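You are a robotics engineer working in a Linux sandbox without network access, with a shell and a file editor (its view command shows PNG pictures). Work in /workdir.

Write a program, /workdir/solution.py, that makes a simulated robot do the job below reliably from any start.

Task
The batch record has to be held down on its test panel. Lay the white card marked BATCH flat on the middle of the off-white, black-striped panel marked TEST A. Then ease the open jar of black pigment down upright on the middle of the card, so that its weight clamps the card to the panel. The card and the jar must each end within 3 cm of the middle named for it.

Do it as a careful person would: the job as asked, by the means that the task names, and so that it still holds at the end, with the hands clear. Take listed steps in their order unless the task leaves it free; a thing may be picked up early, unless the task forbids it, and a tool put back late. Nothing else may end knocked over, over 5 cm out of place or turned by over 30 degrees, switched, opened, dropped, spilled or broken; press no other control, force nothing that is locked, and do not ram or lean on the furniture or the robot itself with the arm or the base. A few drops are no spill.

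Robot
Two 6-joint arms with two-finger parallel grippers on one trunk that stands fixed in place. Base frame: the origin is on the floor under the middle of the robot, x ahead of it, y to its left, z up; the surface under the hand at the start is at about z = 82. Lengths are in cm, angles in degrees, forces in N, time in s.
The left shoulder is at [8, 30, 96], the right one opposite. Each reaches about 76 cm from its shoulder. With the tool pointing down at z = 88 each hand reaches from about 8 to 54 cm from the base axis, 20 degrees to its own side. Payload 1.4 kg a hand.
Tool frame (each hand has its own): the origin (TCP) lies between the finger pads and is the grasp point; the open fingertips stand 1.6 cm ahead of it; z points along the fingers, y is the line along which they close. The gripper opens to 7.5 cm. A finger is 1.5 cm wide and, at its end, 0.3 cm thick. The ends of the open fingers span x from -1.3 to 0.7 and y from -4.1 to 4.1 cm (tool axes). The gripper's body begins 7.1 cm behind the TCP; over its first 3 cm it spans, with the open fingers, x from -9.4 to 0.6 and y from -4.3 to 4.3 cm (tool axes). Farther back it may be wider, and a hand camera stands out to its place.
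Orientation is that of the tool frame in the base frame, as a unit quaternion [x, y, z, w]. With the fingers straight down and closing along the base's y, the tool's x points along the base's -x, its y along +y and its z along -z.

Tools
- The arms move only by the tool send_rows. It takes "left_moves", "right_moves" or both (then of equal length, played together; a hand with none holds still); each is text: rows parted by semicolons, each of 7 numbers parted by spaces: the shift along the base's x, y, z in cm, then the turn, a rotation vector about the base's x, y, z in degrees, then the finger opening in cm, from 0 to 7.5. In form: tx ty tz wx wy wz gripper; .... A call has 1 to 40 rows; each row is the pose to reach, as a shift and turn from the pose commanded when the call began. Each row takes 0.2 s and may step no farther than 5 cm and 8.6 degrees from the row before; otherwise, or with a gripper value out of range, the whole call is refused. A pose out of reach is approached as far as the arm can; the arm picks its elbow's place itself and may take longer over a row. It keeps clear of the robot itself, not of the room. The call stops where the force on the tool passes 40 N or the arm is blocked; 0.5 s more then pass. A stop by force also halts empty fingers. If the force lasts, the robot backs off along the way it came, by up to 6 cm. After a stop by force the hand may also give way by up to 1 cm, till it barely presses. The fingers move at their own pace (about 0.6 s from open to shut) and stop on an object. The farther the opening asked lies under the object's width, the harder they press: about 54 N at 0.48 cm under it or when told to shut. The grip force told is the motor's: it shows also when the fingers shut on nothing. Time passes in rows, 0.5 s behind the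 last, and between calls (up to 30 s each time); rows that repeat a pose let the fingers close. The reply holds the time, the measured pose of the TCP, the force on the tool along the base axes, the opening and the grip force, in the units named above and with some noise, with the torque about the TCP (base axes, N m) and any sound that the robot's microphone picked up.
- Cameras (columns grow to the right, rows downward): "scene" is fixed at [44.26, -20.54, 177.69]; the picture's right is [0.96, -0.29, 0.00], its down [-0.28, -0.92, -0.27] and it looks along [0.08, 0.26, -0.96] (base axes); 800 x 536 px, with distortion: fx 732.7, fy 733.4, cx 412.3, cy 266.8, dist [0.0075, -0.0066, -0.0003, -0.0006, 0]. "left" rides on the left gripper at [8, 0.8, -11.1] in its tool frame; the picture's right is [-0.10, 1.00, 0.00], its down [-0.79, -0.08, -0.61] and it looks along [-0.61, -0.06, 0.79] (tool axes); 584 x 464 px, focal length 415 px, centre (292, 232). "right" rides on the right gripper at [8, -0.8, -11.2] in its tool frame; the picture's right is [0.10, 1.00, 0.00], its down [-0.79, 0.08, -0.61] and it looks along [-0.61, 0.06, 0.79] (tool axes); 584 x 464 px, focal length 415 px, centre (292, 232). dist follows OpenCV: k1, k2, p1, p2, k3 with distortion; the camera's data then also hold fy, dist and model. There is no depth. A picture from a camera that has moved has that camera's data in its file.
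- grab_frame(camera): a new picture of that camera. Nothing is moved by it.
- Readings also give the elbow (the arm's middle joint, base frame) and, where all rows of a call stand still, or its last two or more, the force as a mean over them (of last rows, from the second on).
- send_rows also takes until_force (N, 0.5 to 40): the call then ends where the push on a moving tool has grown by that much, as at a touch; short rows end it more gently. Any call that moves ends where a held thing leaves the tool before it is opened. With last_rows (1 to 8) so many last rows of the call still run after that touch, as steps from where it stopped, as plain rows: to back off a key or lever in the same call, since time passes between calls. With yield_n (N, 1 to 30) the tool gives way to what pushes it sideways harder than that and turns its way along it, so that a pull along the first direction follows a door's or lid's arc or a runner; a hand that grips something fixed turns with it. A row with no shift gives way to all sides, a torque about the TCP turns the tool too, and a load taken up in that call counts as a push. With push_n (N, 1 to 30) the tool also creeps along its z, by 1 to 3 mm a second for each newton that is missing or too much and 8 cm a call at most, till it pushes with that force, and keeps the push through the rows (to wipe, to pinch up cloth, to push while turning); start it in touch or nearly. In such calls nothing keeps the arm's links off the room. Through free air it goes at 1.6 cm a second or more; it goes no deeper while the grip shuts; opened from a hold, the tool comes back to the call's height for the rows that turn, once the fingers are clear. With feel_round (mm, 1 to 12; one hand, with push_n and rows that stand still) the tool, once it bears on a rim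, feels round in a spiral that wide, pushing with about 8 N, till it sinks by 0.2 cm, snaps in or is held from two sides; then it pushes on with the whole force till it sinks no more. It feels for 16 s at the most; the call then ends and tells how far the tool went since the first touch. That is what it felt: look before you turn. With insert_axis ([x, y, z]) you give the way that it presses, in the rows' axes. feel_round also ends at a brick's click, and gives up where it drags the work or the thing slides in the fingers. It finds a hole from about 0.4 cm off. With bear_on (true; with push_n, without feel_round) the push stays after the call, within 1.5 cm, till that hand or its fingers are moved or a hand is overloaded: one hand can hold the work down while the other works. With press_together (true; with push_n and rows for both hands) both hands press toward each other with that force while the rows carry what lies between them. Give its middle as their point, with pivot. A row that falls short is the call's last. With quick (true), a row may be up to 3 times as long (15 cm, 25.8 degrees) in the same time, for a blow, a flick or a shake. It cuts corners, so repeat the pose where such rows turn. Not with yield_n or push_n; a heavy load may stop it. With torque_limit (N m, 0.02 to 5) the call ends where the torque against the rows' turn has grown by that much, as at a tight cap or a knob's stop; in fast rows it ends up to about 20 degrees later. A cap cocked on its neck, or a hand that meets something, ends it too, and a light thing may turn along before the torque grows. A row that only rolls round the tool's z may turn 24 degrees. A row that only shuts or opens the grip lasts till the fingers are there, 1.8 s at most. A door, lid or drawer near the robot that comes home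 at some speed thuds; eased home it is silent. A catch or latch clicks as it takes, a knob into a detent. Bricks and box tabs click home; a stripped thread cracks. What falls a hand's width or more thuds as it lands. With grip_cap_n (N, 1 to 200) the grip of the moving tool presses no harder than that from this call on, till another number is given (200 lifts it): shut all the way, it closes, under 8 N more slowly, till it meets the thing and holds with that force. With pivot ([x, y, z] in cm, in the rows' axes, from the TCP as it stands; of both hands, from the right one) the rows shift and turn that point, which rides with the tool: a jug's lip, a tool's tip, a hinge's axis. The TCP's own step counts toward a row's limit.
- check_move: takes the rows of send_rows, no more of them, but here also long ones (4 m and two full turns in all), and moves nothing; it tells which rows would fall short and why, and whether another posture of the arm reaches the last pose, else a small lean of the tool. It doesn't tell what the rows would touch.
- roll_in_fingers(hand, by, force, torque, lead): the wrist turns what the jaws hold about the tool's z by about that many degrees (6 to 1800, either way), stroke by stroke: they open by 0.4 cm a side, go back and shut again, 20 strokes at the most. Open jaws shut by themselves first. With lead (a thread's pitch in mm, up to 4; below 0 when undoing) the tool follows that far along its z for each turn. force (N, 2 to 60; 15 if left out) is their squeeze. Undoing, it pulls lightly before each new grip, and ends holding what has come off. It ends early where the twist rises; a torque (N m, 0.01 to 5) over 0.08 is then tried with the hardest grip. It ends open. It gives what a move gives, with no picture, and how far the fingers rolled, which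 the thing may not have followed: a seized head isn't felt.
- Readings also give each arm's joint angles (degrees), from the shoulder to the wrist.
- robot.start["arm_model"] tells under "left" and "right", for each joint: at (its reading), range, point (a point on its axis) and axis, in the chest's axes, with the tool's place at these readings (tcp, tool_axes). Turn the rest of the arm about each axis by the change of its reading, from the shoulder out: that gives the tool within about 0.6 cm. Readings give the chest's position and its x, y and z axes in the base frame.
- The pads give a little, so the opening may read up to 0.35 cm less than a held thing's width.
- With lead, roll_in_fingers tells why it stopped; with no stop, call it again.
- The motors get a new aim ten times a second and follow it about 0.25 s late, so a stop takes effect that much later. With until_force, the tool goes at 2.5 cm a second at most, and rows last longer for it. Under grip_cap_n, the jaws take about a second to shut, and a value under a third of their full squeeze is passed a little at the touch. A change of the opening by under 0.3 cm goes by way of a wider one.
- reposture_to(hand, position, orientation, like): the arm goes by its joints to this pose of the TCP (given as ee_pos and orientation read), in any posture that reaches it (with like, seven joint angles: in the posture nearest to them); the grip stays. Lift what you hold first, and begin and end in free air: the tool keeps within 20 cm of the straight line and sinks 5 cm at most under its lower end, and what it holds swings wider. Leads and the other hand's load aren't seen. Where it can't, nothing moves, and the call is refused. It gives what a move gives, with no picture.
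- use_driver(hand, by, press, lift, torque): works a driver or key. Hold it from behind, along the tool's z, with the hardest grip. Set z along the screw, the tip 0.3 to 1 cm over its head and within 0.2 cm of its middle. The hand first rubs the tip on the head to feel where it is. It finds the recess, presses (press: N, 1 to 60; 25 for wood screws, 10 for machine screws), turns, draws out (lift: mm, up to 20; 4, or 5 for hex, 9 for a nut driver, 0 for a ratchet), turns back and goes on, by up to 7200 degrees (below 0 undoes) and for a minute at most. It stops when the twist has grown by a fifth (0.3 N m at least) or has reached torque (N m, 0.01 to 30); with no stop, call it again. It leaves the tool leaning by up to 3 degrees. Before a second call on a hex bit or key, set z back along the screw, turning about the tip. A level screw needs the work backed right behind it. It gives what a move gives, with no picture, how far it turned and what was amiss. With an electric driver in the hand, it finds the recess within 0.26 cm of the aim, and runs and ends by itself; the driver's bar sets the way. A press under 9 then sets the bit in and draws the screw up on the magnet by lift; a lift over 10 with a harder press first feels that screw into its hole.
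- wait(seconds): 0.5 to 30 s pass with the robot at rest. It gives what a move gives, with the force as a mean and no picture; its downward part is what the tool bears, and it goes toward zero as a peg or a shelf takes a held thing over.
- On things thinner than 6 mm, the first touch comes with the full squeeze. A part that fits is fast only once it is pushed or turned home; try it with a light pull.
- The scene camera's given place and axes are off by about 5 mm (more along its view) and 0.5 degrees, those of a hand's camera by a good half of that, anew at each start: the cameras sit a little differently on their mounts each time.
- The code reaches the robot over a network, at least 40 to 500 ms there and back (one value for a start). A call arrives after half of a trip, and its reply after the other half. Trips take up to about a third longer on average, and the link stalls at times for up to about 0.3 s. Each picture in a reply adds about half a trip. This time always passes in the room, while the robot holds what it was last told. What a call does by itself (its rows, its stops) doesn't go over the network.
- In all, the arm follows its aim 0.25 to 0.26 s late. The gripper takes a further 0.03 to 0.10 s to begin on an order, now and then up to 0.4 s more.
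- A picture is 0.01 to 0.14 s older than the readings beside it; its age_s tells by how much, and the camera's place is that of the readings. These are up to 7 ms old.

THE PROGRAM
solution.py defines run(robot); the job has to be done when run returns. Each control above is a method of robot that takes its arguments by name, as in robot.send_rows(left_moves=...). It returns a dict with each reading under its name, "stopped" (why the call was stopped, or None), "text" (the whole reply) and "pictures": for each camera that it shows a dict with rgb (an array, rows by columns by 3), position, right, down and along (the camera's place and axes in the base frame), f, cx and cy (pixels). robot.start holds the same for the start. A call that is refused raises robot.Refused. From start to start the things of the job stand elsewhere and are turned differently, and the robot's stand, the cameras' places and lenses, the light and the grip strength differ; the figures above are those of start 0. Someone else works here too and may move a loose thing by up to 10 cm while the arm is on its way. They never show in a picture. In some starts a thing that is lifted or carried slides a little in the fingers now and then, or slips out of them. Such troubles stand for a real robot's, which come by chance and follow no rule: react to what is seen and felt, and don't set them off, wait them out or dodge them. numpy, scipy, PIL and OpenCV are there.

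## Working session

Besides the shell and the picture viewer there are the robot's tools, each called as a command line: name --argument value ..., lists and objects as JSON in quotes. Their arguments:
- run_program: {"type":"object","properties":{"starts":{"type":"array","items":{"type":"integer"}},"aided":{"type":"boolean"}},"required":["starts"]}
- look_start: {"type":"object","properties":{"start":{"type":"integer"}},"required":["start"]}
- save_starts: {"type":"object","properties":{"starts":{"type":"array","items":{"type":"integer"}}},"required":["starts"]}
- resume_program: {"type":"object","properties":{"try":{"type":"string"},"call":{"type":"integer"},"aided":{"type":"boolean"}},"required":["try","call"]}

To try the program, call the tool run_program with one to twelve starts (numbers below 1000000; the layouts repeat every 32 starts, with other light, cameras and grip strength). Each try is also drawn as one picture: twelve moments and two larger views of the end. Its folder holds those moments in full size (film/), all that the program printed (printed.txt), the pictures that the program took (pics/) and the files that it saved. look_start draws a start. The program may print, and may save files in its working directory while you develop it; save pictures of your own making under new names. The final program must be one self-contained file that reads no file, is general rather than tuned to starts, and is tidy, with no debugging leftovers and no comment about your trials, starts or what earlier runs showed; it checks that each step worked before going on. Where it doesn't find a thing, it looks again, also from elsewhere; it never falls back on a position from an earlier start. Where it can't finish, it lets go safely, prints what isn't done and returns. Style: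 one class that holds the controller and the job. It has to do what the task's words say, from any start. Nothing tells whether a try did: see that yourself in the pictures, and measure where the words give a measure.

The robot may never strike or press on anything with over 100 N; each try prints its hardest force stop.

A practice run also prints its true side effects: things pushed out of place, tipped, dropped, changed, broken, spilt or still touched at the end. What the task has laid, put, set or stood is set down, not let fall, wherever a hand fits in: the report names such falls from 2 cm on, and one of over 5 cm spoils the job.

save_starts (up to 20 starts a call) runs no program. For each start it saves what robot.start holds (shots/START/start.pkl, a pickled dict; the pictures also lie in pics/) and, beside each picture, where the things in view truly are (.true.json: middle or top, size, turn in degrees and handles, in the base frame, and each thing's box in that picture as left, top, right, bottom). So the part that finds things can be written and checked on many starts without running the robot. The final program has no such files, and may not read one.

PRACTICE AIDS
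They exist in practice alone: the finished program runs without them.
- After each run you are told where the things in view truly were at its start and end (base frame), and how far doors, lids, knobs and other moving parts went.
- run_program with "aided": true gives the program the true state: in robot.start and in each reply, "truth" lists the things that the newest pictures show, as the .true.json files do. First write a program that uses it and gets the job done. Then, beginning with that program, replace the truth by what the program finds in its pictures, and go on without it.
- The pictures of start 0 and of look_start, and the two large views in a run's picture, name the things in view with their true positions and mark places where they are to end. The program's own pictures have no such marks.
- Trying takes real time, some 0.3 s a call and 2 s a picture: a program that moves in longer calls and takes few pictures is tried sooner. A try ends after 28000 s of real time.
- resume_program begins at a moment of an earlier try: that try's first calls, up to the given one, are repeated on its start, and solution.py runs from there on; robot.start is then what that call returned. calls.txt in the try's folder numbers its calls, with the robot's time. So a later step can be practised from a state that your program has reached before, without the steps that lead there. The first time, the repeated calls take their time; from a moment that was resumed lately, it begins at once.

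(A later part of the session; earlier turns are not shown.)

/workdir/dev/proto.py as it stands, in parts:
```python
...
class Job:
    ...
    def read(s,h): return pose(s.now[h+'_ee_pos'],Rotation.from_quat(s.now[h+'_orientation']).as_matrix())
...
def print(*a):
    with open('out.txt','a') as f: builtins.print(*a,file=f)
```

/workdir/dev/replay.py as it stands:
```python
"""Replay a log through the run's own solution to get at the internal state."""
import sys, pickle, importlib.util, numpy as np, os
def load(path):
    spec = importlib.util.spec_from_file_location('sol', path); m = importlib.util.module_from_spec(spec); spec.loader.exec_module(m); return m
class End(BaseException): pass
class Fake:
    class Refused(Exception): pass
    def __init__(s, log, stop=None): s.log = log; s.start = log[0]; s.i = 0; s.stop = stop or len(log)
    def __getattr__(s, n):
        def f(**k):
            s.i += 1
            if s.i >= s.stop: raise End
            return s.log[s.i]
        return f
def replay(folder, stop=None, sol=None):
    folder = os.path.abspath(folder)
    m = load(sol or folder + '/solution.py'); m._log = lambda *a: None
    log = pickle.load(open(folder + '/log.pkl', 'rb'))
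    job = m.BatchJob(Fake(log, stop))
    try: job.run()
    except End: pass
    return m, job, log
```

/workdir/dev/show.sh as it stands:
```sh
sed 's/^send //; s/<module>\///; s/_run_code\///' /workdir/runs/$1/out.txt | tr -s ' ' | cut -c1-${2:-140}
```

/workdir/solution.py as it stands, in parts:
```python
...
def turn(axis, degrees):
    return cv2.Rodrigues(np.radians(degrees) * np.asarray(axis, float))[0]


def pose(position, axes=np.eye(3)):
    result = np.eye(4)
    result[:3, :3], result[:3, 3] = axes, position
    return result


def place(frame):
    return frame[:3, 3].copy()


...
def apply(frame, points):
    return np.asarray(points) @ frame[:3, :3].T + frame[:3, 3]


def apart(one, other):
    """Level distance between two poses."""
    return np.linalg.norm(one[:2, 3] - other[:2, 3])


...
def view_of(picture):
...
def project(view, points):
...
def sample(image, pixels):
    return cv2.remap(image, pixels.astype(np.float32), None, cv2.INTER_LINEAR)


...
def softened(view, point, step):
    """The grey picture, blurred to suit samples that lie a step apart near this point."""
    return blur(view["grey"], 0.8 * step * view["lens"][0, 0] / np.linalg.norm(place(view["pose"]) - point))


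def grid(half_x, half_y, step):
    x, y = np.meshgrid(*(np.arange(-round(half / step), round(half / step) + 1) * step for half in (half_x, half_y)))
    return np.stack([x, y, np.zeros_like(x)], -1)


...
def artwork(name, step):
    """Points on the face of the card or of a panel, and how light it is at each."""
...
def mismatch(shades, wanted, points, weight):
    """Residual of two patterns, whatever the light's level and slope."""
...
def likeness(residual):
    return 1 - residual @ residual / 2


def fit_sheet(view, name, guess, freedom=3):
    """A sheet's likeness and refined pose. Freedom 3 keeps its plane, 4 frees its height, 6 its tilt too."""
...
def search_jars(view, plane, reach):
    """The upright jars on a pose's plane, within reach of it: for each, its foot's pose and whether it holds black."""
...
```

run_program --starts '[4,6,7,8,9,10,11,12,13,14,15,16]'

```text
start 4: the program ran to its end; ended at 90 s after 38 calls; force stops 0; side effects: jar vine black is still touched; picture: runs/009_start4/film.png
truly, at the start (base frame, cm): batch board middle [58.0, 7.0, 93.6], turned -90.0 degrees; test panel middle [42.3, 4.3, 82.3], turned -3.0 degrees; pigment jar middle [65.1, -15.2, 84.3], turned -35.0 degrees; lid drawer middle [56.0, 30.0, 70.3], slid to 0.0 (shut 0.0, open 36.0); pigment jar middle [66.0, -23.7, 84.3], turned 85.0 degrees; stock carton middle [58.0, 7.0, 87.7], turned -90.0 degrees; pigment jar middle [69.8, -27.9, 84.3], turned 170.0 degrees; pigment jar middle [69.4, -19.0, 84.3], turned -70.0 degrees; grinding plate middle [73.0, 24.0, 82.5], turned -88.0 degrees; pigment jar middle [73.0, -23.3, 84.3], turned -110.0 degrees; pigment jar middle [73.8, -31.8, 84.3], turned -50.0 degrees; pigment jar middle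 [70.2, -12.9, 84.3], turned -170.0 degrees; pigment jar middle [74.7, -17.2, 84.3], turned -80.0 degrees; pigment jar middle [77.1, -27.2, 84.3], turned -70.0 degrees; test panel middle [68.5, 57.0, 82.3], turned -94.0 degrees; pigment jar middle [78.5, -21.7, 84.3], turned -150.0 degrees
truly, at the end (base frame, cm): batch board middle [41.9, 3.7, 82.7], turned -93.0 degrees; test panel middle [42.3, 4.3, 82.3], turned -3.0 degrees; pigment jar middle [33.9, -0.8, 88.3], turned -35.0 degrees; stock carton middle [58.0, 7.0, 87.7], turned -90.0 degrees; pigment jar middle [70.2, -12.9, 84.3], turned -170.0 degrees; pigment jar middle [66.0, -23.7, 84.3], turned 85.0 degrees; pigment jar middle [69.4, -19.0, 84.3], turned -70.0 degrees; lid drawer middle [56.0, 30.0, 70.3], slid to 0.0 (shut 0.0, open 36.0); pigment jar middle [75.8, -11.4, 84.3], turned 170.0 degrees; pigment jar middle [74.7, -17.2, 84.3], turned -80.0 degrees
truly, parts that move: lid drawer slides from 0 (shut) to 360 (open) mm: 0 at the start, 0 to 0 on the way, 0 at the end
Setback: the card is not where it was.

start 6: the program ran to its end; ended at 79 s after 29 calls; force stops 0; side effects: none; picture: runs/009_start6/film.png
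truly, at the start (base frame, cm): batch board middle [58.0, 12.0, 93.6], turned -90.0 degrees; test panel middle [43.8, -22.6, 82.3], turned -81.0 degrees; pigment jar middle [65.1, -10.2, 84.3], turned -35.0 degrees; lid drawer middle [56.0, 35.0, 70.3], slid to 0.0 (shut 0.0, open 36.0); stock carton middle [58.0, 12.0, 87.7], turned -90.0 degrees; pigment jar middle [66.0, -18.7, 84.3], turned 85.0 degrees; pigment jar middle [69.8, -22.9, 84.3], turned 170.0 degrees; grinding plate middle [73.0, 29.0, 82.5], turned -88.0 degrees; pigment jar middle [69.4, -14.0, 84.3], turned -70.0 degrees; pigment jar middle [73.8, -26.8, 84.3], turned -50.0 degrees; pigment jar middle [73.0, -18.3, 84.3], turned -110.0 degrees; pigment jar middle [70.2, -7.9, 84.3], turned -170.0 degrees; pigment jar middle [77.1, -22.2, 84.3], turned -70.0 degrees; pigment jar middle [74.7, -12.2, 84.3], turned -80.0 degrees; kitchen scale tare button middle [62.6, -62.0, 83.9], slid to -0.0 (shut 0.0, open 0.2); pigment jar middle [80.2, -26.8, 84.3], turned 10.0 degrees
truly, at the end (base frame, cm): batch board middle [42.9, -21.5, 82.7], turned -169.0 degrees; test panel middle [43.8, -22.6, 82.3], turned -81.0 degrees; pigment jar middle [65.1, -10.2, 84.3], turned -35.0 degrees; kitchen scale tare button middle [62.6, -62.0, 83.9], slid to -0.0 (shut 0.0, open 0.2); paper drawer middle [56.0, -65.0, 70.3], slid to 0.0 (shut 0.0, open 36.0)
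truly, parts that move: lid drawer slides from 0 (shut) to 360 (open) mm: 0 at the start, 0 to 0 on the way, 0 at the end; kitchen scale tare button slides from 0 (shut) to 2 (open) mm: -0 at the start, -0 to -0 on the way, -0 at the end; paper drawer slides from 0 (shut) to 360 (open) mm: 0 at the start, 0 to 0 on the way, 0 at the end
Setback: no hand can both pinch the card and lay it.
Setback: no hand can both pinch the card and lay it.
Setback: no hand can both pinch the card and lay it.
Setback: no hand can both pinch the card and lay it.
Setback: no hand can both pinch the card and lay it.

start 7: the program ran to its end; ended at 114 s after 51 calls; force stops 0; side effects: none; picture: runs/009_start7/film.png
truly, at the start (base frame, cm): batch board middle [58.0, 12.0, 93.6], turned -90.0 degrees; test panel middle [40.2, -12.4, 82.3], turned 29.0 degrees; pigment jar middle [65.1, -10.2, 84.3], turned -35.0 degrees; stock carton middle [58.0, 12.0, 87.7], turned -90.0 degrees; pigment jar middle [66.0, -18.7, 84.3], turned 85.0 degrees; pigment jar middle [69.8, -22.9, 84.3], turned 170.0 degrees; grinding plate middle [73.0, 29.0, 82.5], turned -88.0 degrees; pigment jar middle [69.4, -14.0, 84.3], turned -70.0 degrees; pigment jar middle [73.8, -26.8, 84.3], turned -50.0 degrees; pigment jar middle [73.0, -18.3, 84.3], turned -110.0 degrees; pigment jar middle [70.2, -7.9, 84.3], turned -170.0 degrees; pigment jar middle [77.1, -22.2, 84.3], turned -70.0 degrees; pigment jar middle [74.7, -12.2, 84.3], turned -80.0 degrees; kitchen scale tare button middle [62.6, -62.0, 83.9], slid to -0.0 (shut 0.0, open 0.2); pigment jar middle [80.2, -26.8, 84.3], turned 10.0 degrees; pigment jar middle [78.5, -16.7, 84.3], turned -150.0 degrees
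truly, at the end (base frame, cm): batch board middle [39.9, -12.5, 82.7], turned -61.0 degrees; test panel middle [40.2, -12.4, 82.3], turned 29.0 degrees; pigment jar middle [39.7, -12.3, 85.2], turned -35.0 degrees; kitchen scale tare button middle [62.6, -62.0, 83.9], slid to -0.0 (shut 0.0, open 0.2); paper drawer middle [56.0, -65.0, 70.3], slid to 0.0 (shut 0.0, open 36.0)
truly, parts that move: kitchen scale tare button slides from 0 (shut) to 2 (open) mm: -0 at the start, -0 to -0 on the way, -0 at the end; paper drawer slides from 0 (shut) to 360 (open) mm: 0 at the start, 0 to 0 on the way, 0 at the end
Done: the card lies 0.4 cm from the panel's middle, the jar 0.2 cm from the card's.

start 8: the program ran to its end; ended at 101 s after 46 calls; force stops 0; side effects: none; picture: runs/009_start8/film.png
truly, at the start (base frame, cm): batch board middle [58.0, 12.0, 93.6], turned -90.0 degrees; test panel middle [50.6, -7.0, 82.3], turned -44.0 degrees; pigment jar middle [65.1, -10.2, 84.3], turned -35.0 degrees; stock carton middle [58.0, 12.0, 87.7], turned -90.0 degrees; pigment jar middle [66.0, -18.7, 84.3], turned 85.0 degrees; pigment jar middle [69.8, -22.9, 84.3], turned 170.0 degrees; pigment jar middle [69.4, -14.0, 84.3], turned -70.0 degrees; grinding plate middle [73.0, 29.0, 82.5], turned -88.0 degrees; pigment jar middle [73.8, -26.8, 84.3], turned -50.0 degrees; pigment jar middle [73.0, -18.3, 84.3], turned -110.0 degrees; pigment jar middle [70.2, -7.9, 84.3], turned -170.0 degrees; pigment jar middle [77.1, -22.2, 84.3], turned -70.0 degrees; pigment jar middle [74.7, -12.2, 84.3], turned -80.0 degrees; pigment jar middle [80.2, -26.8, 84.3], turned 10.0 degrees; pigment jar middle [78.5, -16.7, 84.3], turned -150.0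 degrees; kitchen scale middle [71.5, -57.0, 82.9], turned -93.0 degrees
truly, at the end (base frame, cm): batch board middle [50.0, -7.6, 82.7], turned -136.0 degrees; test panel middle [50.6, -7.0, 82.3], turned -44.0 degrees; pigment jar middle [50.7, -7.6, 85.2], turned -34.0 degrees; kitchen scale tare button middle [62.6, -62.0, 83.9], slid to -0.0 (shut 0.0, open 0.2); paper drawer middle [56.0, -65.0, 70.3], slid to 0.0 (shut 0.0, open 36.0)
truly, parts that move: kitchen scale tare button slides from 0 (shut) to 2 (open) mm: -0 at the start, -0 to -0 on the way, -0 at the end; paper drawer slides from 0 (shut) to 360 (open) mm: 0 at the start, 0 to 0 on the way, 0 at the end
Done: the card lies 0.6 cm from the panel's middle, the jar 0.7 cm from the card's.

start 9: the program ran to its end; ended at 105 s after 47 calls; force stops 0; side effects: none; picture: runs/009_start9/film.png
truly, at the start (base frame, cm): batch board middle [58.0, 7.0, 93.6], turned -90.0 degrees; test panel middle [44.5, -17.3, 82.3], turned -15.0 degrees; pigment jar middle [65.1, -15.2, 84.3], turned -35.0 degrees; lid drawer middle [56.0, 30.0, 70.3], slid to 0.0 (shut 0.0, open 36.0); pigment jar middle [66.0, -23.7, 84.3], turned 85.0 degrees; stock carton middle [58.0, 7.0, 87.7], turned -90.0 degrees; pigment jar middle [69.8, -27.9, 84.3], turned 170.0 degrees; pigment jar middle [69.4, -19.0, 84.3], turned -70.0 degrees; pigment jar middle [73.0, -23.3, 84.3], turned -110.0 degrees; pigment jar middle [73.8, -31.8, 84.3], turned -50.0 degrees; grinding plate middle [73.0, 24.0, 82.5], turned -88.0 degrees; pigment jar middle [70.2, -12.9, 84.3], turned -170.0 degrees; pigment jar middle [74.7, -17.2, 84.3], turned -80.0 degrees; pigment jar middle [77.1, -27.2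, 84.3], turned -70.0 degrees; test panel middle [68.5, 57.0, 82.3], turned -94.0 degrees; pigment jar middle [78.5, -21.7, 84.3], turned -150.0 degrees
truly, at the end (base frame, cm): batch board middle [43.9, -17.3, 82.7], turned -107.0 degrees; test panel middle [44.5, -17.3, 82.3], turned -15.0 degrees; pigment jar middle [44.2, -17.0, 85.2], turned -35.0 degrees; kitchen scale tare button middle [62.6, -67.0, 83.9], slid to -0.0 (shut 0.0, open 0.2)
truly, parts that move: lid drawer slides from 0 (shut) to 360 (open) mm: 0 at the start, 0 to 0 on the way, 0 at the end; kitchen scale tare button slides from 0 (shut) to 2 (open) mm: -0 at the start, -0 to -0 on the way, -0 at the end
Done: the card lies 0.6 cm from the panel's middle, the jar 0.3 cm from the card's.

start 10: the program ran to its end; ended at 102 s after 50 calls; force stops 0; side effects: none; picture: runs/009_start10/film.png
truly, at the start (base frame, cm): batch board middle [58.0, 2.0, 93.6], turned -90.0 degrees; test panel middle [49.9, -26.6, 82.3], turned 164.0 degrees; pigment jar middle [65.1, -20.2, 84.3], turned -35.0 degrees; pigment jar middle [66.0, -28.7, 84.3], turned 85.0 degrees; pigment jar middle [69.8, -32.9, 84.3], turned 170.0 degrees; pigment jar middle [69.4, -24.0, 84.3], turned -70.0 degrees; pigment jar middle [70.2, -17.9, 84.3], turned -170.0 degrees; pigment jar middle [73.0, -28.3, 84.3], turned -110.0 degrees; stock carton middle [58.0, 2.0, 87.7], turned -90.0 degrees; pigment jar middle [73.8, -36.8, 84.3], turned -50.0 degrees; grinding plate middle [73.0, 19.0, 82.5], turned -88.0 degrees; pigment jar middle [74.7, -22.2, 84.3], turned -80.0 degrees; test panel middle [68.5, 52.0, 82.3], turned -94.0 degrees; pigment jar middle [77.1, -32.2, 84.3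], turned -70.0 degrees; pigment jar middle [75.8, -16.4, 84.3], turned 170.0 degrees; pigment jar middle [78.5, -26.7, 84.3], turned -150.0 degrees
truly, at the end (base frame, cm): batch board middle [49.2, -27.1, 82.7], turned -108.0 degrees; test panel middle [49.9, -26.6, 82.3], turned 164.0 degrees; pigment jar middle [49.0, -26.6, 85.2], turned -31.0 degrees; kitchen scale tare button middle [62.6, -72.0, 83.9], slid to -0.0 (shut 0.0, open 0.2)
truly, parts that move: kitchen scale tare button slides from 0 (shut) to 2 (open) mm: -0 at the start, -0 to -0 on the way, -0 at the end
Done: the card lies 0.7 cm from the panel's middle, the jar 0.2 cm from the card's.

start 11: the program ran to its end; ended at 151 s after 44 calls; force stops 0; side effects: none; picture: runs/009_start11/film.png
truly, at the start (base frame, cm): batch board middle [58.0, 7.0, 93.6], turned -90.0 degrees; test panel middle [48.2, 10.5, 82.3], turned 180.0 degrees; pigment jar middle [65.1, -15.2, 84.3], turned -35.0 degrees; lid drawer middle [56.0, 30.0, 70.3], slid to 0.0 (shut 0.0, open 36.0); pigment jar middle [66.0, -23.7, 84.3], turned 85.0 degrees; stock carton middle [58.0, 7.0, 87.7], turned -90.0 degrees; pigment jar middle [69.8, -27.9, 84.3], turned 170.0 degrees; pigment jar middle [69.4, -19.0, 84.3], turned -70.0 degrees; pigment jar middle [73.0, -23.3, 84.3], turned -110.0 degrees; grinding plate middle [73.0, 24.0, 82.5], turned -88.0 degrees; pigment jar middle [73.8, -31.8, 84.3], turned -50.0 degrees; pigment jar middle [70.2, -12.9, 84.3], turned -170.0 degrees; pigment jar middle [74.7, -17.2, 84.3], turned -80.0 degrees; pigment jar middle [77.1, -27.2, 84.3], turned -70.0 degrees; pigment jar middle [78.5, -21.7, 84.3], turned -150.0 degrees; test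 panel middle [68.5, 57.0, 82.3], turned -94.0 degrees
truly, at the end (base frame, cm): batch board middle [48.1, 10.1, 82.7], turned -93.0 degrees; test panel middle [48.2, 10.5, 82.3], turned 180.0 degrees; pigment jar middle [65.1, -15.2, 84.3], turned -35.0 degrees; stock carton middle [58.0, 7.0, 87.7], turned -90.0 degrees; lid drawer middle [56.0, 30.0, 70.3], slid to 0.0 (shut 0.0, open 36.0); grinding plate middle [73.0, 24.0, 82.5], turned -88.0 degrees; pigment jar middle [70.2, -12.9, 84.3], turned -170.0 degrees; pigment jar middle [69.4, -19.0, 84.3], turned -70.0 degrees; pigment jar middle [75.8, -11.4, 84.3], turned 170.0 degrees; pigment jar middle [66.0, -23.7, 84.3], turned 85.0 degrees
truly, parts that move: lid drawer slides from 0 (shut) to 360 (open) mm: 0 at the start, 0 to 0 on the way, 0 at the end
Setback: the card is not where it was.
Setback: the card is not where it was.
Setback: the card is not where it was.
Setback: the card is not where it was.
Setback: the card is not where it was.

start 12: the program ran to its end; ended at 114 s after 49 calls; force stops 0; side effects: none; picture: runs/009_start12/film.png
truly, at the start (base frame, cm): batch board middle [58.0, 7.0, 93.6], turned -90.0 degrees; test panel middle [48.6, -31.6, 82.3], turned 83.0 degrees; pigment jar middle [65.1, -15.2, 84.3], turned -35.0 degrees; pigment jar middle [66.0, -23.7, 84.3], turned 85.0 degrees; stock carton middle [58.0, 7.0, 87.7], turned -90.0 degrees; pigment jar middle [69.8, -27.9, 84.3], turned 170.0 degrees; pigment jar middle [69.4, -19.0, 84.3], turned -70.0 degrees; pigment jar middle [73.0, -23.3, 84.3], turned -110.0 degrees; grinding plate middle [73.0, 24.0, 82.5], turned -88.0 degrees; pigment jar middle [73.8, -31.8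, 84.3], turned -50.0 degrees; pigment jar middle [70.2, -12.9, 84.3], turned -170.0 degrees; pigment jar middle [74.7, -17.2, 84.3], turned -80.0 degrees; pigment jar middle [77.1, -27.2, 84.3], turned -70.0 degrees; pigment jar middle [78.5, -21.7, 84.3], turned -150.0 degrees; pigment jar middle [80.2, -31.8, 84.3], turned 10.0 degrees; pigment jar middle [75.8, -11.4, 84.3], turned 170.0 degrees
truly, at the end (base frame, cm): batch board middle [48.7, -32.3, 82.7], turned 171.0 degrees; test panel middle [48.6, -31.6, 82.3], turned 83.0 degrees; pigment jar middle [50.3, -31.8, 85.2], turned -34.0 degrees
Done: the card lies 0.8 cm from the panel's middle, the jar 1.5 cm from the card's.

start 13: the program ran to its end; ended at 107 s after 49 calls; force stops 0; side effects: none; picture: runs/009_start13/film.png
truly, at the start (base frame, cm): batch board middle [58.0, 12.0, 93.6], turned -90.0 degrees; test panel middle [40.7, -8.1, 82.3], turned 23.0 degrees; pigment jar middle [65.1, -10.2, 84.3], turned -35.0 degrees; stock carton middle [58.0, 12.0, 87.7], turned -90.0 degrees; pigment jar middle [66.0, -18.7, 84.3], turned 85.0 degrees; pigment jar middle [69.8, -22.9, 84.3], turned 170.0 degrees; grinding plate middle [73.0, 29.0, 82.5], turned -88.0 degrees; pigment jar middle [69.4, -14.0, 84.3], turned -70.0 degrees; pigment jar middle [73.8, -26.8, 84.3], turned -50.0 degrees; pigment jar middle [73.0, -18.3, 84.3], turned -110.0 degrees; pigment jar middle [70.2, -7.9, 84.3], turned -170.0 degrees; pigment jar middle [77.1, -22.2, 84.3], turned -70.0 degrees; pigment jar middle [74.7, -12.2, 84.3], turned -80.0 degrees; pigment jar middle [80.2, -26.8, 84.3], turned 10.0 degrees; pigment jar middle [78.5, -16.7, 84.3], turned -150.0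 degrees; pigment jar middle [75.8, -6.4, 84.3], turned 170.0 degrees
truly, at the end (base frame, cm): batch board middle [40.5, -8.4, 82.7], turned -68.0 degrees; test panel middle [40.7, -8.1, 82.3], turned 23.0 degrees; pigment jar middle [40.8, -8.5, 85.2], turned -36.0 degrees; kitchen scale tare button middle [62.6, -62.0, 83.9], slid to -0.0 (shut 0.0, open 0.2); paper drawer middle [56.0, -65.0, 70.3], slid to 0.0 (shut 0.0, open 36.0)
truly, parts that move: kitchen scale tare button slides from 0 (shut) to 2 (open) mm: -0 at the start, -0 to -0 on the way, -0 at the end; paper drawer slides from 0 (shut) to 360 (open) mm: 0 at the start, 0 to 0 on the way, 0 at the end
Done: the card lies 0.3 cm from the panel's middle, the jar 0.4 cm from the card's.

start 14: the program ran to its end; ended at 103 s after 49 calls; force stops 0; side effects: none; picture: runs/009_start14/film.png
truly, at the start (base frame, cm): batch board middle [53.0, 7.0, 93.6], turned -90.0 degrees; test panel middle [47.0, -30.1, 82.3], turned -130.0 degrees; pigment jar middle [60.1, -15.2, 84.3], turned -35.0 degrees; pigment jar middle [61.0, -23.7, 84.3], turned 85.0 degrees; pigment jar middle [64.8, -27.9, 84.3], turned 170.0 degrees; stock carton middle [53.0, 7.0, 87.7], turned -90.0 degrees; pigment jar middle [64.4, -19.0, 84.3], turned -70.0 degrees; pigment jar middle [68.0, -23.3, 84.3], turned -110.0 degrees; pigment jar middle [68.8, -31.8, 84.3], turned -50.0 degrees; grinding plate middle [68.0, 24.0, 82.5], turned -88.0 degrees; pigment jar middle [65.2, -12.9, 84.3], turned -170.0 degrees; pigment jar middle [72.1, -27.2, 84.3], turned -70.0 degrees; pigment jar middle [69.7, -17.2, 84.3], turned -80.0 degrees; pigment jar middle [73.5, -21.7, 84.3], turned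 -150.0 degrees; test panel middle [63.5, 57.0, 82.3], turned -94.0 degrees; pigment jar middle [70.8, -11.4, 84.3], turned 170.0 degrees
truly, at the end (base frame, cm): batch board middle [47.6, -30.6, 82.7], turned 142.0 degrees; test panel middle [47.0, -30.1, 82.3], turned -130.0 degrees; pigment jar middle [47.9, -30.6, 85.2], turned -35.0 degrees; kitchen scale tare button middle [57.6, -67.0, 83.9], slid to -0.0 (shut 0.0, open 0.2); test panel middle [63.5, 57.0, 82.3], turned -94.0 degrees; paper drawer middle [51.0, -70.0, 70.3], slid to 0.0 (shut 0.0, open 36.0); kitchen scale middle [66.5, -62.0, 82.9], turned -93.0 degrees
truly, parts that move: kitchen scale tare button slides from 0 (shut) to 2 (open) mm: -0 at the start, -0 to -0 on the way, -0 at the end; paper drawer slides from 0 (shut) to 360 (open) mm: 0 at the start, 0 to 0 on the way, 0 at the end
Done: the card lies 0.9 cm from the panel's middle, the jar 0.2 cm from the card's.

start 15: the program ran to its end; ended at 118 s after 49 calls; force stops 0; side effects: none; picture: runs/009_start15/film.png
truly, at the start (base frame, cm): batch board middle [63.0, 22.0, 93.6], turned -90.0 degrees; test panel middle [44.2, -14.6, 82.3], turned 149.0 degrees; pigment jar middle [70.1, -0.2, 84.3], turned -35.0 degrees; stock carton middle [63.0, 22.0, 87.7], turned -90.0 degrees; lid drawer middle [61.0, 45.0, 70.3], slid to 0.0 (shut 0.0, open 36.0); kitchen scale tare button middle [67.6, -52.0, 83.9], slid to -0.0 (shut 0.0, open 0.2); pigment jar middle [71.0, -8.7, 84.3], turned 85.0 degrees; pigment jar middle [74.8, -12.9, 84.3], turned 170.0 degrees; grinding plate middle [78.0, 39.0, 82.5], turned -88.0 degrees; kitchen scale middle [76.5, -47.0, 82.9], turned -93.0 degrees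; pigment jar middle [78.8, -16.8, 84.3], turned -50.0 degrees; pigment jar middle [74.4, -4.0, 84.3], turned -70.0 degrees; pigment jar middle [78.0, -8.3, 84.3], turned -110.0 degrees
truly, at the end (base frame, cm): batch board middle [43.5, -14.3, 82.7], turned -118.0 degrees; test panel middle [44.2, -14.4, 82.3], turned 149.0 degrees; pigment jar middle [43.3, -15.1, 85.2], turned -35.0 degrees; kitchen scale tare button middle [67.6, -52.0, 83.9], slid to -0.0 (shut 0.0, open 0.2)
truly, parts that move: lid drawer slides from 0 (shut) to 360 (open) mm: 0 at the start, 0 to 0 on the way, 0 at the end; kitchen scale tare button slides from 0 (shut) to 2 (open) mm: -0 at the start, -0 to -0 on the way, -0 at the end
Done: the card lies 0.8 cm from the panel's middle, the jar 0.7 cm from the card's.

start 16: the program ran to its end; ended at 108 s after 48 calls; force stops 0; side effects: none; picture: runs/009_start16/film.png
truly, at the start (base frame, cm): batch board middle [53.0, 7.0, 93.6], turned -90.0 degrees; test panel middle [40.4, -20.0, 82.3], turned -26.0 degrees; pigment jar middle [60.1, -15.2, 84.3], turned -35.0 degrees; pigment jar middle [61.0, -23.7, 84.3], turned 85.0 degrees; pigment jar middle [64.8, -27.9, 84.3], turned 170.0 degrees; stock carton middle [53.0, 7.0, 87.7], turned -90.0 degrees; pigment jar middle [64.4, -19.0, 84.3], turned -70.0 degrees; pigment jar middle [68.0, -23.3, 84.3], turned -110.0 degrees; pigment jar middle [68.8, -31.8, 84.3], turned -50.0 degrees; grinding plate middle [68.0, 24.0, 82.5], turned -88.0 degrees; pigment jar middle [65.2, -12.9, 84.3], turned -170.0 degrees; pigment jar middle [72.1, -27.2, 84.3], turned -70.0 degrees; pigment jar middle [69.7, -17.2, 84.3], turned -80.0 degrees;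 pigment jar middle [73.5, -21.7, 84.3], turned -150.0 degrees; pigment jar middle [75.2, -31.8, 84.3], turned 10.0 degrees; test panel middle [63.5, 57.0, 82.3], turned -94.0 degrees
truly, at the end (base frame, cm): batch board middle [40.7, -21.0, 82.7], turned -121.0 degrees; test panel middle [40.4, -20.0, 82.3], turned -26.0 degrees; pigment jar middle [41.6, -20.4, 85.2], turned -35.0 degrees; kitchen scale tare button middle [57.6, -67.0, 83.9], slid to -0.0 (shut 0.0, open 0.2); test panel middle [63.5, 57.0, 82.3], turned -94.0 degrees; paper drawer middle [51.0, -70.0, 70.3], slid to 0.0 (shut 0.0, open 36.0); kitchen scale middle [66.5, -62.0, 82.9], turned -93.0 degrees
truly, parts that move: kitchen scale tare button slides from 0 (shut) to 2 (open) mm: -0 at the start, -0 to -0 on the way, -0 at the end; paper drawer slides from 0 (shut) to 360 (open) mm: 0 at the start, 0 to 0 on the way, 0 at the end
Done: the card lies 0.9 cm from the panel's middle, the jar 0.6 cm from the card's.
```

```bash
cd /workdir && echo == 4; sh dev/show.sh 009_start4 | tail -5; echo == 6; sh dev/show.sh 009_start6 | sed -n 12,40p | cut -c1-125; echo == 11; sh dev/show.sh 009_start11 | grep -A12 "^lay_card [0-9]" | cut -c1-125
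```

```text
== 4
pick_jar/go 84.2 r [ 63.69 -15.76 87.79] h-6 d48 r-0 lag[-0.07 -0.2 -1.13] gap 5.16 Fz -0.5 
stand_jar/look_past/travel 89.4 r [33.92 -0.8 89.07] h-5 d47 r1 lag[-0.03 0.17 0.19] gap 5.16 Fz 0.9 
 search BATCH from [42.09 3.5 82.8 ]@-98 -> [40.63 3.11 88.06]@-98 [0.97 0.56 0.29]
find_card True [40.63 3.11 88.06]@-98
cpu 6.948974443
== 6
calibrate [-0.04 -0.58 -1.04 -0.02 2.27 0.02]
 search BATCH from [58.76 11.4 92.41]@-91 -> [58.04 11.84 93.48]@-91 [0.91 0.91 0.35]
find_card True [58.04 11.84 93.48]@-91
pick_card/set_gap 26.2 r [ 57.7 6.2 102.72] h60 d32 r-87 lag[-0.09 -0.3 0.19] gap 3.48 Fz -0.2 
pick_card/travel 32.4 r [53.64 1.27 93.84] h59 d-0 r-90 lag[0.1 0.08 0.47] gap 3.48 Fz 1.9 
pick_card/settle/nudge 33.4 r [53.53 1.23 93.53] h59 d-0 r-91 lag[0.11 0.14 0.61] gap 3.48 Fz 1.9 
pick_card/go 35.5 r [56.02 5.3 94. ] h59 d-1 r-91 lag[-0.08 -0.19 0.63] gap 3.48 Fz 1.9 
pick_card/settle/nudge 36.9 r [56.15 5.48 93.15] h59 d-0 r-90 lag[ 0.02 -0.18 0.41] gap 3.48 Fz 3.2 
pick_card/take/set_gap 39.8 r [56.16 5.49 93.21] h59 d-0 r-91 lag[ 0.02 -0.18 0.47] gap 0.1 Fz 1.4 
pick_card/go 41.9 r [56.23 5.45 96.45] h59 d-0 r-90 lag[ 0.14 -0.04 -0.43] gap 0.1 Fz -2.7 
lay_card/look_at/travel 49.1 r [ 38.57 -22.83 93.42] h-21 d28 r-90 lag[-0.06 -0.14 -0.19] gap 0.1 Fz -1.0 
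 search TEST A from [ 43.4 -23.05 82.6 ]@-81 -> [ 43.01 -23.01 82.6 ]@-81 [0.96 0.96 0.96]
find_panel True [ 43.01 -23.01 82.6 ]@-81
 search BATCH from [ 44.44 -23.36 90.38]@-168 -> [ 45.34 -24.12 89.78]@-172 [0.92 0.92 0.67]
lay_card/travel 53.6 r [ 35.71 -21.96 91.44] h-17 d17 r-89 lag[0.02 0.06 0.08] gap 0.1 Fz 2.0 
lay_card/go 55.9 r [ 35.75 -21.9 87.45] h-17 d17 r-90 lag[0.05 0.11 0.09] gap 0.1 Fz 1.9 
lay_card/set_gap 58.6 r [ 35.68 -22.02 87.28] h-17 d17 r-90 lag[-0.02 0. -0.08] gap 3.01 Fz -1.4 
lay_card 62.9 r [ 32.13 -20.64 85.58] h-17 d42 r-90 lag[ 0.23 0.21 -0.12] gap 3.01 Fz -1.9 
survey/park/travel 65.4 r [ 32.16 -20.83 94.31] h-17 d43 r-91 lag[ 0.02 -0.18 -0.27] gap 3.01 Fz -2.0 
survey/park/travel 72.3 r [ 27.97 -54.92 103.9 ] h-48 d70 r-1 lag[-0.03 0.08 -0.08] gap 3.01 Fz -2.8 
find_jar True [ 90.88 -15.88 82. ]@0 29
 search BATCH from [ 43.13 -22.93 85.19]@-170 -> [ 41.1 -19.46 89.04]@-176 [0.94 0.37 0.36]
find_card True [ 41.1 -19.46 89.04]@-176
 search TEST A from [ 43.01 -23.01 82.6 ]@-81 -> [ 43.39 -23.03 82.6 ]@-81 [0.97 0.97 0.77]
find_panel True [ 43.39 -23.03 82.6 ]@-81
find_jar True [ 90.88 -15.88 82. ]@0 29
 search BATCH from [ 41.1 -19.46 89.04]@-176 -> [ 40.99 -19.3 89.44]@-176 [0.94 0.94 0.36]
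find_card True [ 40.99 -19.3 89.44]@-176
 search TEST A from [ 43.39 -23.03 82.6 ]@-81 -> [ 43.39 -23.03 82.6 ]@-81 [0.97 0.97 0.77]
== 11
lay_card 58.8 r [46.41 1.25 84.99] h76 d43 r91 lag[-0. 0.14 -0.7 ] gap 3.04 Fz -2.0 
survey/park/travel 60.7 r [46.49 1.22 93.05] h76 d43 r92 lag[ 0.05 -0.08 -0.92] gap 3.04 Fz -2.9 
survey/park/travel 66.5 r [ 28.41 -55.15 103.83] h-47 d70 r1 lag[ 0.36 -0.18 -0.07] gap 3.04 Fz 1.1 
find_jar True [ 66. -14.25 82. ]@0 28
 search BATCH from [48.44 11.45 85.04]@-91 -> [46.68 10.06 88.07]@-97 [0.87 0.87 0.43]
find_card True [46.68 10.06 88.07]@-97
 search TEST A from [48.43 11.46 82.6 ]@179 -> [48.31 11.46 82.6 ]@180 [0.91 0.91 0.89]
find_panel True [48.31 11.46 82.6 ]@180
pick_card/set_gap 69.5 r [ 28.36 -55.17 103.81] h-47 d70 r1 lag[ 0.31 -0.2 -0.09] gap 1.05 Fz 2.3 
pick_card/look_at/travel 77.4 r [41.68 11.09 99.47] h22 d30 r90 lag[ 0.07 -0.06 0.62] gap 1.05 Fz 2.3 
calibrate [ 0.26 0.62 -1.54 -4.3 0.06 0.09]
 search BATCH from [46.68 10.06 88.07]@-97 -> [52.9 8.56 85.45]@70 [0.52 0.51 0.51]
find_card False [46.68 10.06 88.07]@-97
```

```bash
cd /workdir && ls runs/009_start6/pics runs/009_start4/pics runs/009_start11/pics | grep scene.png | tr '\n' ' '; sh dev/show.sh 009_start6 | grep find_jar | head -3; sh dev/show.sh 009_start4 | grep -B1 find_card | tail -5; cat > dev/t.py <<'EOF'
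from replay import *
import cv2
m = load('solution.py')
ims = []
for run, k, c in (('009_start4', 2, (42,4)), ('009_start4', -1, (42,4)), ('009_start6', 2, (43,-22)), ('009_start11', 2, (48,11)), ('009_start6', 2, (66,-11)), ('009_start6', 2, (88,-15))):
    log = pickle.load(open(f'runs/{run}/log.pkl', 'rb'))
    pics = [r['pictures']['scene'] for r in log[1:] if r.get('pictures') and 'scene' in r['pictures']]
    v = m.view_of(pics[k])
    u, w = m.project(v, np.array([*c, 83.])).astype(int)
    pad = cv2.copyMakeBorder(v['rgb'].astype(np.uint8)[..., ::-1], 100,100,100,100, 0)
    ims.append(cv2.resize(pad[w+20:w+180, u+20:u+180], None, fx=2.7, fy=2.7, interpolation=cv2.INTER_CUBIC))
cv2.imwrite('dev/v.jpg', np.vstack([np.hstack(ims[:3]), np.hstack(ims[3:])]))
EOF
python3 dev/t.py
```

```text
000_scene.png 007_scene.png 023_scene.png 034_scene.png 041_scene.png 047_scene.png 053_scene.png 059_scene.png 000_scene.png 007_scene.png 024_scene.png 034_scene.png 040_scene.png 051_scene.png 000_scene.png 007_scene.png 024_scene.png 034_scene.png 035_scene.png 036_scene.png 037_scene.png 038_scene.png find_jar True [ 90.88 -15.88 82. ]@0 29
find_jar True [ 90.88 -15.88 82. ]@0 29
find_jar True [ 90.88 -15.88 82. ]@0 29
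 search BATCH from [42.71 3.81 85.34]@-93 -> [40.87 3.15 87.25]@-98 [0.95 0.55 0.39]
find_card True [42.09 3.5 82.8 ]@-98
--
 search BATCH from [42.09 3.5 82.8 ]@-98 -> [40.63 3.11 88.06]@-98 [0.97 0.56 0.29]
find_card True [40.63 3.11 88.06]@-98
```

View /workdir/dev/v.jpg

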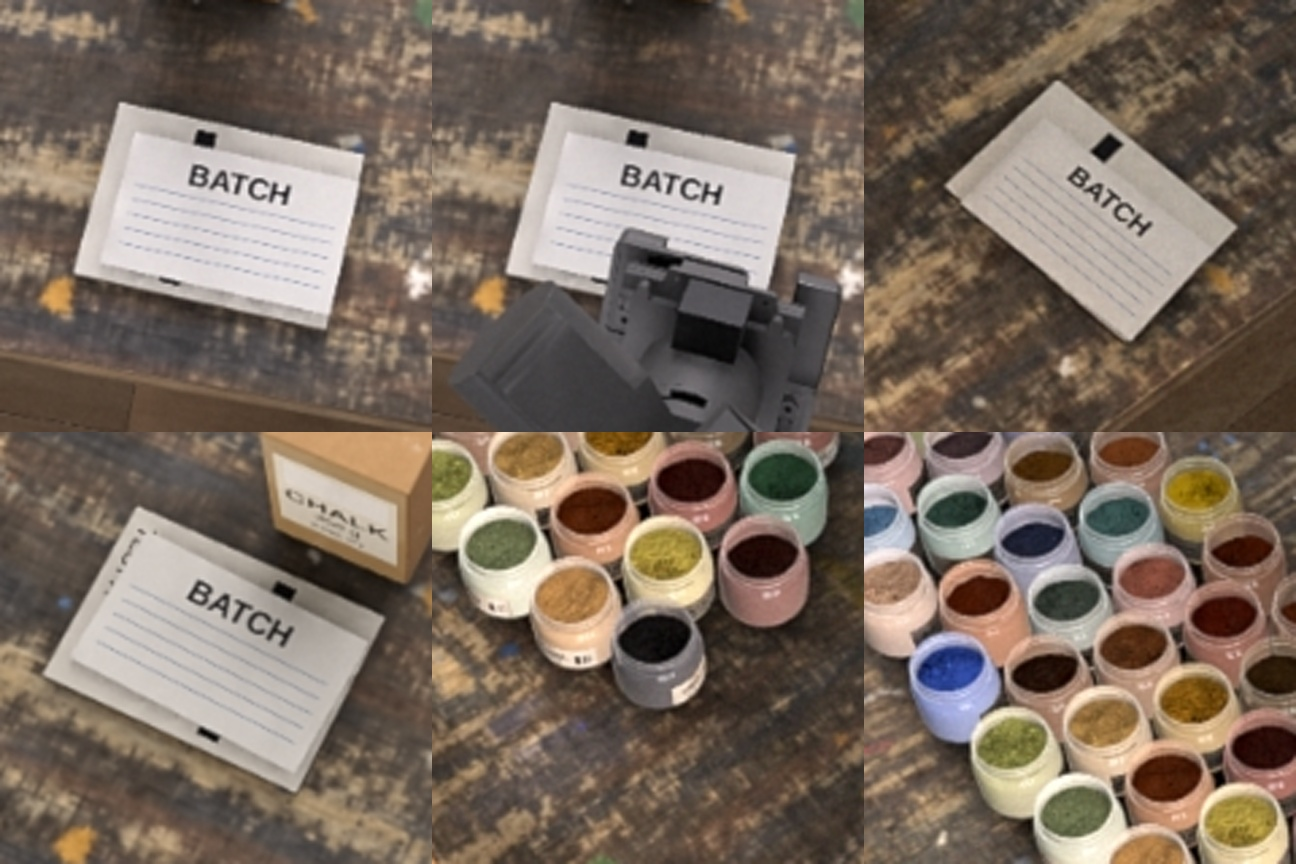

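```bash
cd /workdir && cat > dev/t.py <<'EOF'
from replay import *
import cv2
m = load('solution.py'); m._log = lambda *a: None
def scene(run, k):
    log = pickle.load(open(f'runs/{run}/log.pkl', 'rb'))
    return m.view_of([r['pictures']['scene'] for r in log[1:] if r.get('pictures') and 'scene' in r['pictures']][k])
v = scene('009_start4', 2)
print(v['pose'], v['lens'], v['dist'], v['rgb'].shape)
ims = []
for T in (m.pose([40.87,3.15,87.25], m.turn(m.Z,-98)), m.pose([42.09,3.4,82.8], m.turn(m.Z,-93))):
  for step in (0.3, 0.15):
    pts, w = m.artwork('BATCH', step)
    g = m.sample(m.softened(v, m.place(T), step), m.project(v, m.apply(T, pts)))
    print(step, m.likeness(m.mismatch(g, w, pts, np.ones(w.shape))))
    ims.append(cv2.resize(np.vstack([g, w*200])[::-1], (330, 400)))
  print(m.fit_sheet(v, 'BATCH', T, 3), )
cv2.imwrite('dev/v.jpg', np.hstack(ims))
v = scene('009_start6', 0)
print(v['pose'])
print([(m.place(j)[:2], b) for j, b in m.search_jars(v, m.pose([55,0,82]), 50) if b or m.apart(j, m.pose([65,-10,0])) < 3])
EOF
python3 dev/t.py
```

```text
[[  0.16  -0.94   0.31  17.76]
 [ -0.99  -0.16   0.05  -4.25]
 [ -0.    -0.32  -0.95 177.6 ]
 [  0.     0.     0.     1.  ]] [[667.3   0.  411.8]
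 [  0.  668.  266.3]
 [  0.    0.    1. ]] [ 0.01 -0.01 -0.   -0.    0.  ] (536, 800, 3)
0.3 0.8703846000150732
0.15 0.7794292416951234
(np.float64(0.8844427591156465), array([[-0.07,  1.  ,  0.  , 40.85],
       [-1.  , -0.07,  0.  ,  3.02],
       [ 0.  ,  0.  ,  1.  , 87.25],
       [ 0.  ,  0.  ,  0.  ,  1.  ]]))
0.3 0.9540394108251534
0.15 0.9124014401658292
(np.float64(0.9672564480472073), array([[-0.06,  1.  ,  0.  , 42.05],
       [-1.  , -0.06,  0.  ,  3.3 ],
       [ 0.  ,  0.  ,  1.  , 82.8 ],
       [ 0.  ,  0.  ,  0.  ,  1.  ]]))
[[ -0.6   -0.73   0.33  15.97]
 [ -0.8    0.55  -0.25  14.42]
 [  0.    -0.41  -0.91 175.41]
 [  0.     0.     0.     1.  ]]
[(array([ 90.88, -15.88]), np.True_), (array([ 65.38, -11.12]), np.True_), (array([ 96.5, -17. ]), np.True_)][ WARN:0@0.288] global loadsave.cpp:1063 imwrite_ Unsupported depth image for selected encoder is fallbacked to CV_8U.
```

View /workdir/dev/v.jpg

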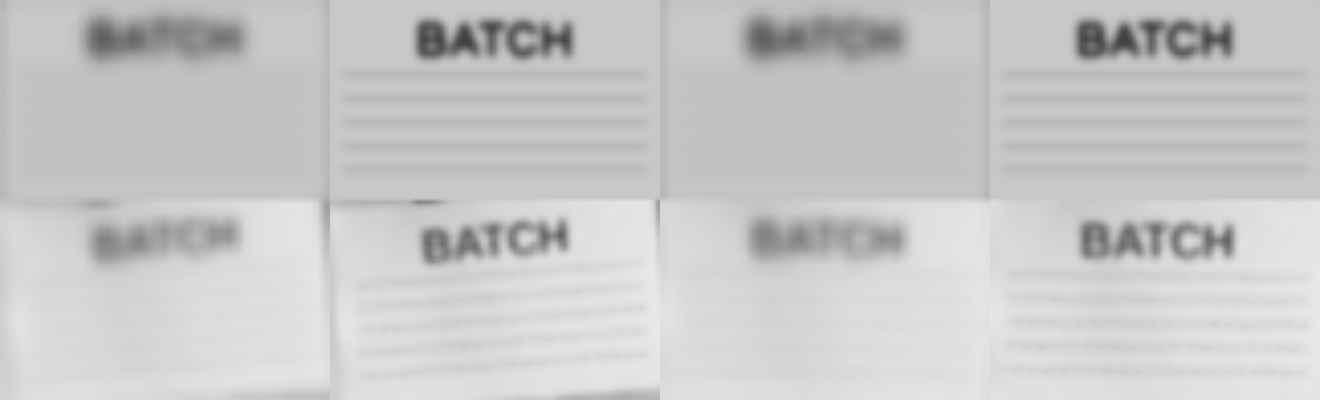

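```bash
cd /workdir && cat > dev/t.py <<'EOF'
from replay import *
import cv2, glob, json
m = load('solution.py'); m._log = lambda *a: None
np.set_printoptions(precision=0, suppress=True, linewidth=200)
for f in sorted(glob.glob('runs/00[89]_start*/log.pkl')):
    n = int(f.split('start')[1].split('/')[0])
    truth = json.load(open(glob.glob(f'shots/{n}/pics/*scene.true.json')[0]))
    log = pickle.load(open(f, 'rb'))
    v = m.view_of([r['pictures']['scene'] for r in log[1:] if r.get('pictures') and 'scene' in r['pictures']][0])
    rows = []
    for j, b in m.search_jars(v, m.pose([55,0,82]), 50):
        g = m.grid(1.1,1.1,0.15); r = np.hypot(g[...,0], g[...,1])
        c = m.sample(v['rgb'], m.project(v, g + m.place(j) + 3.1*m.Z))[r<1.1]
        c = np.median(c, 0)
        rows.append((c.max(), c, m.place(j)[:2], b))
    rows.sort(key=lambda r: r[0])
    print(n, f"{np.median(v['grey']):.0f} medjar {np.median([r[0] for r in rows]):.0f}", ' | '.join(f"{r[1]}{r[2]}{'B' if r[3] else ''}" for r in rows[:3]), '||', ' '.join(f"{r[1]}" for r in rows[3:] if r[3]))
EOF
python3 dev/t.py | tr -d . | tr -s ' '
```

```text
0 97 medjar 101 [16 16 19][ 66 -15]B | [42 18 15][ 67 -23] | [54 28 17][ 87 -15] || 
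1 112 medjar 92 [18 20 22][ 62 -16]B | [45 26 16][ 83 -17] | [49 20 15][ 63 -25] || 
2 88 medjar 145 [24 22 24][ 65 -15]B | [50 20 16][ 66 -24] | [65 36 22][ 86 -16] || 
3 111 medjar 126 [21 18 20][ 60 -16]B | [56 20 15][ 60 -24] | [59 30 17][ 80 -16] || 
4 93 medjar 100 [16 16 19][ 66 -16]B | [45 17 13][ 66 -24] | [45 25 16][ 87 -16] || 
5 88 medjar 103 [18 17 20][ 71 -21]B | [48 17 13][ 72 -30] | [50 27 17][ 92 -21] || 
10 102 medjar 115 [18 18 19][ 66 -22]B | [47 18 12][ 67 -30] | [53 29 17][ 87 -22] || 
11 97 medjar 108 [16 16 18][ 66 -14]B | [45 17 13][ 67 -23] | [49 27 17][ 87 -14] || 
12 92 medjar 91 [21 21 24][ 65 -15]B | [63 31 27][ 66 -23] | [73 48 22][ 77 -27] || 
13 77 medjar 80 [12 11 13][ 65 -11]B | [37 12 9][ 66 -20] | [37 20 11][ 86 -11] || 
14 111 medjar 101 [21 22 25][ 59 -15]B | [61 29 26][ 60 -23] | [67 24 20][ 67 -23] || 
15 91 medjar 110 [17 16 18][70 0]B | [45 17 12][71 -8] | [49 26 15][91 -0] || 
16 74 medjar 116 [13 11 11][ 60 -15]B | [52 22 15][ 61 -23] | [58 30 14][ 81 -15] || 
4 93 medjar 100 [16 16 19][ 66 -16]B | [45 17 13][ 66 -24] | [45 25 16][ 87 -16] || 
6 72 medjar 73 [17 14 14][ 65 -11]B | [31 9 5][ 66 -20] | [34 15 7][ 87 -12] || [30 34 51] [51 58 49]
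7 99 medjar 149 [25 22 22][ 65 -10]B | [55 22 15][ 66 -19] | [67 36 22][ 86 -10] || 
8 123 medjar 134 [24 23 25][ 65 -10]B | [64 37 23][ 86 -10] | [65 28 21][ 66 -18] || 
9 83 medjar 130 [22 20 21][ 65 -15]B | [49 18 12][ 66 -24] | [61 33 20][ 86 -15] || 
```

```bash
cd /workdir && cat > dev/t1.py <<'EOF'
import glob, re, sys, numpy as np
np.set_printoptions(precision=1, suppress=True, linewidth=200, sign=' ')
def vec(s): return np.array(s.split(), float)
for f in sorted(sum([glob.glob(f'runs/{p}*/out.txt') for p in sys.argv[1:]], [])):
    L = open(f).read().split('\n')
    try: i = next(k for k, l in enumerate(L) if 'lay_card/look_at' in l)
    except StopIteration: continue
    cal = 'calibrate' in L[i+1]
    pat = r'from \[(.*?)\]@(-?\d+) -> \[(.*?)\]@(-?\d+)'
    p = re.search(pat, next(l for l in L[i:] if 'TEST A' in l)); c = re.search(pat, next(l for l in L[i:] if 'BATCH' in l))
    card = vec(re.search(r'\[(.*?)\]', next(l for l in L[i:] if l.startswith('find_card')))[1])
    rest = next(l for l in L[i:] if 'lay_card/set_gap' in l); h = re.search(r' ([lr]) \[.*\] h(-?\d+) d(\d+) r(-?\d+)', rest)
    a = np.radians(int(h[2])); R = np.array([[np.cos(a), np.sin(a)], [-np.sin(a), np.cos(a)]])
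    print(f[5:-8].ljust(13), h[1], h[2].rjust(4), h[3], h[4].rjust(3), 'cal' if cal else '   ', 'panel hand-scene', R@(vec(p[3])-vec(p[1]))[:2], 'grip', R@(vec(c[3])-vec(c[1]))[:2], int(c[4])-int(c[2]), 'final', R@(card-vec(p[1]))[:2])
EOF
python3 dev/t1.py 008 009
```

```text
008_start0    r   58 17  90     panel hand-scene [-0.6  0.2] grip [ 0.4  0.2] -1 final [-0.9  0.4]
008_start1    r   47 18  90     panel hand-scene [-0.1  0.9] grip [ 0.2 -1.1] -3 final [-0.2  1. ]
008_start2    l  -54 17  90 cal panel hand-scene [ 0.1 -0.1] grip [-0.1  0.2] -2 final [ 0.2 -0.4]
008_start3    r  -17 17 -89     panel hand-scene [ 0.1 -0. ] grip [ 0.1 -0.3] -1 final [-0.  -0.3]
008_start5    r  -25 17 -90     panel hand-scene [ 0.4 -0.1] grip [ 0.4 -0.1] -1 final [ 0.3 -0.1]
009_start10   r   61 17  90     panel hand-scene [-0.6  0. ] grip [ 0.6  0.2] -2 final [-0.6  0.4]
009_start11   r   75 17  90     panel hand-scene [ 0.  -0.1] grip [ 0.1  0.4] -1 final [-1.8  1.2]
009_start12   r  -22 17 -90     panel hand-scene [ 0.2 -0.9] grip [-0.3  1. ] 0 final [ 0.5 -0.6]
009_start13   r   98 17  90 cal panel hand-scene [ 0. -0.] grip [-0.2  0.5] 0 final [-0.2  0.2]
009_start14   r  -40 17 -90     panel hand-scene [ 0.8 -0. ] grip [-0.4  0.1] 0 final [ 1.  -0.1]
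009_start15   l  -78 17 -90 cal panel hand-scene [ 0.1  0. ] grip [ 0.1 -0.5] 2 final [-0.1 -0.7]
009_start16   r   47 17  90     panel hand-scene [-0.6 -0.9] grip [ 0.7  1.1] 0 final [-0.3 -0.8]
009_start4    r   74 17  90     panel hand-scene [-0.3 -0.1] grip [ 0.6  0. ] -3 final [-0.5  0.2]
009_start6    r  -17 17 -90     panel hand-scene [-0.4 -0.1] grip [ 1.1 -0.5] -4 final [-3.2  2.8]
009_start7    r   90 17  90 cal panel hand-scene [ 0.1  0.1] grip [ 0.1  0.2] -1 final [-0.   0.4]
009_start8    r   30 17  90     panel hand-scene [-0.5 -0.6] grip [ 0.4  0.8] 0 final [-0.6 -0.2]
009_start9    r   61 17  90     panel hand-scene [-0.1  0.2] grip [ 0.  -0.2] -2 final [-0.   0.5]
```

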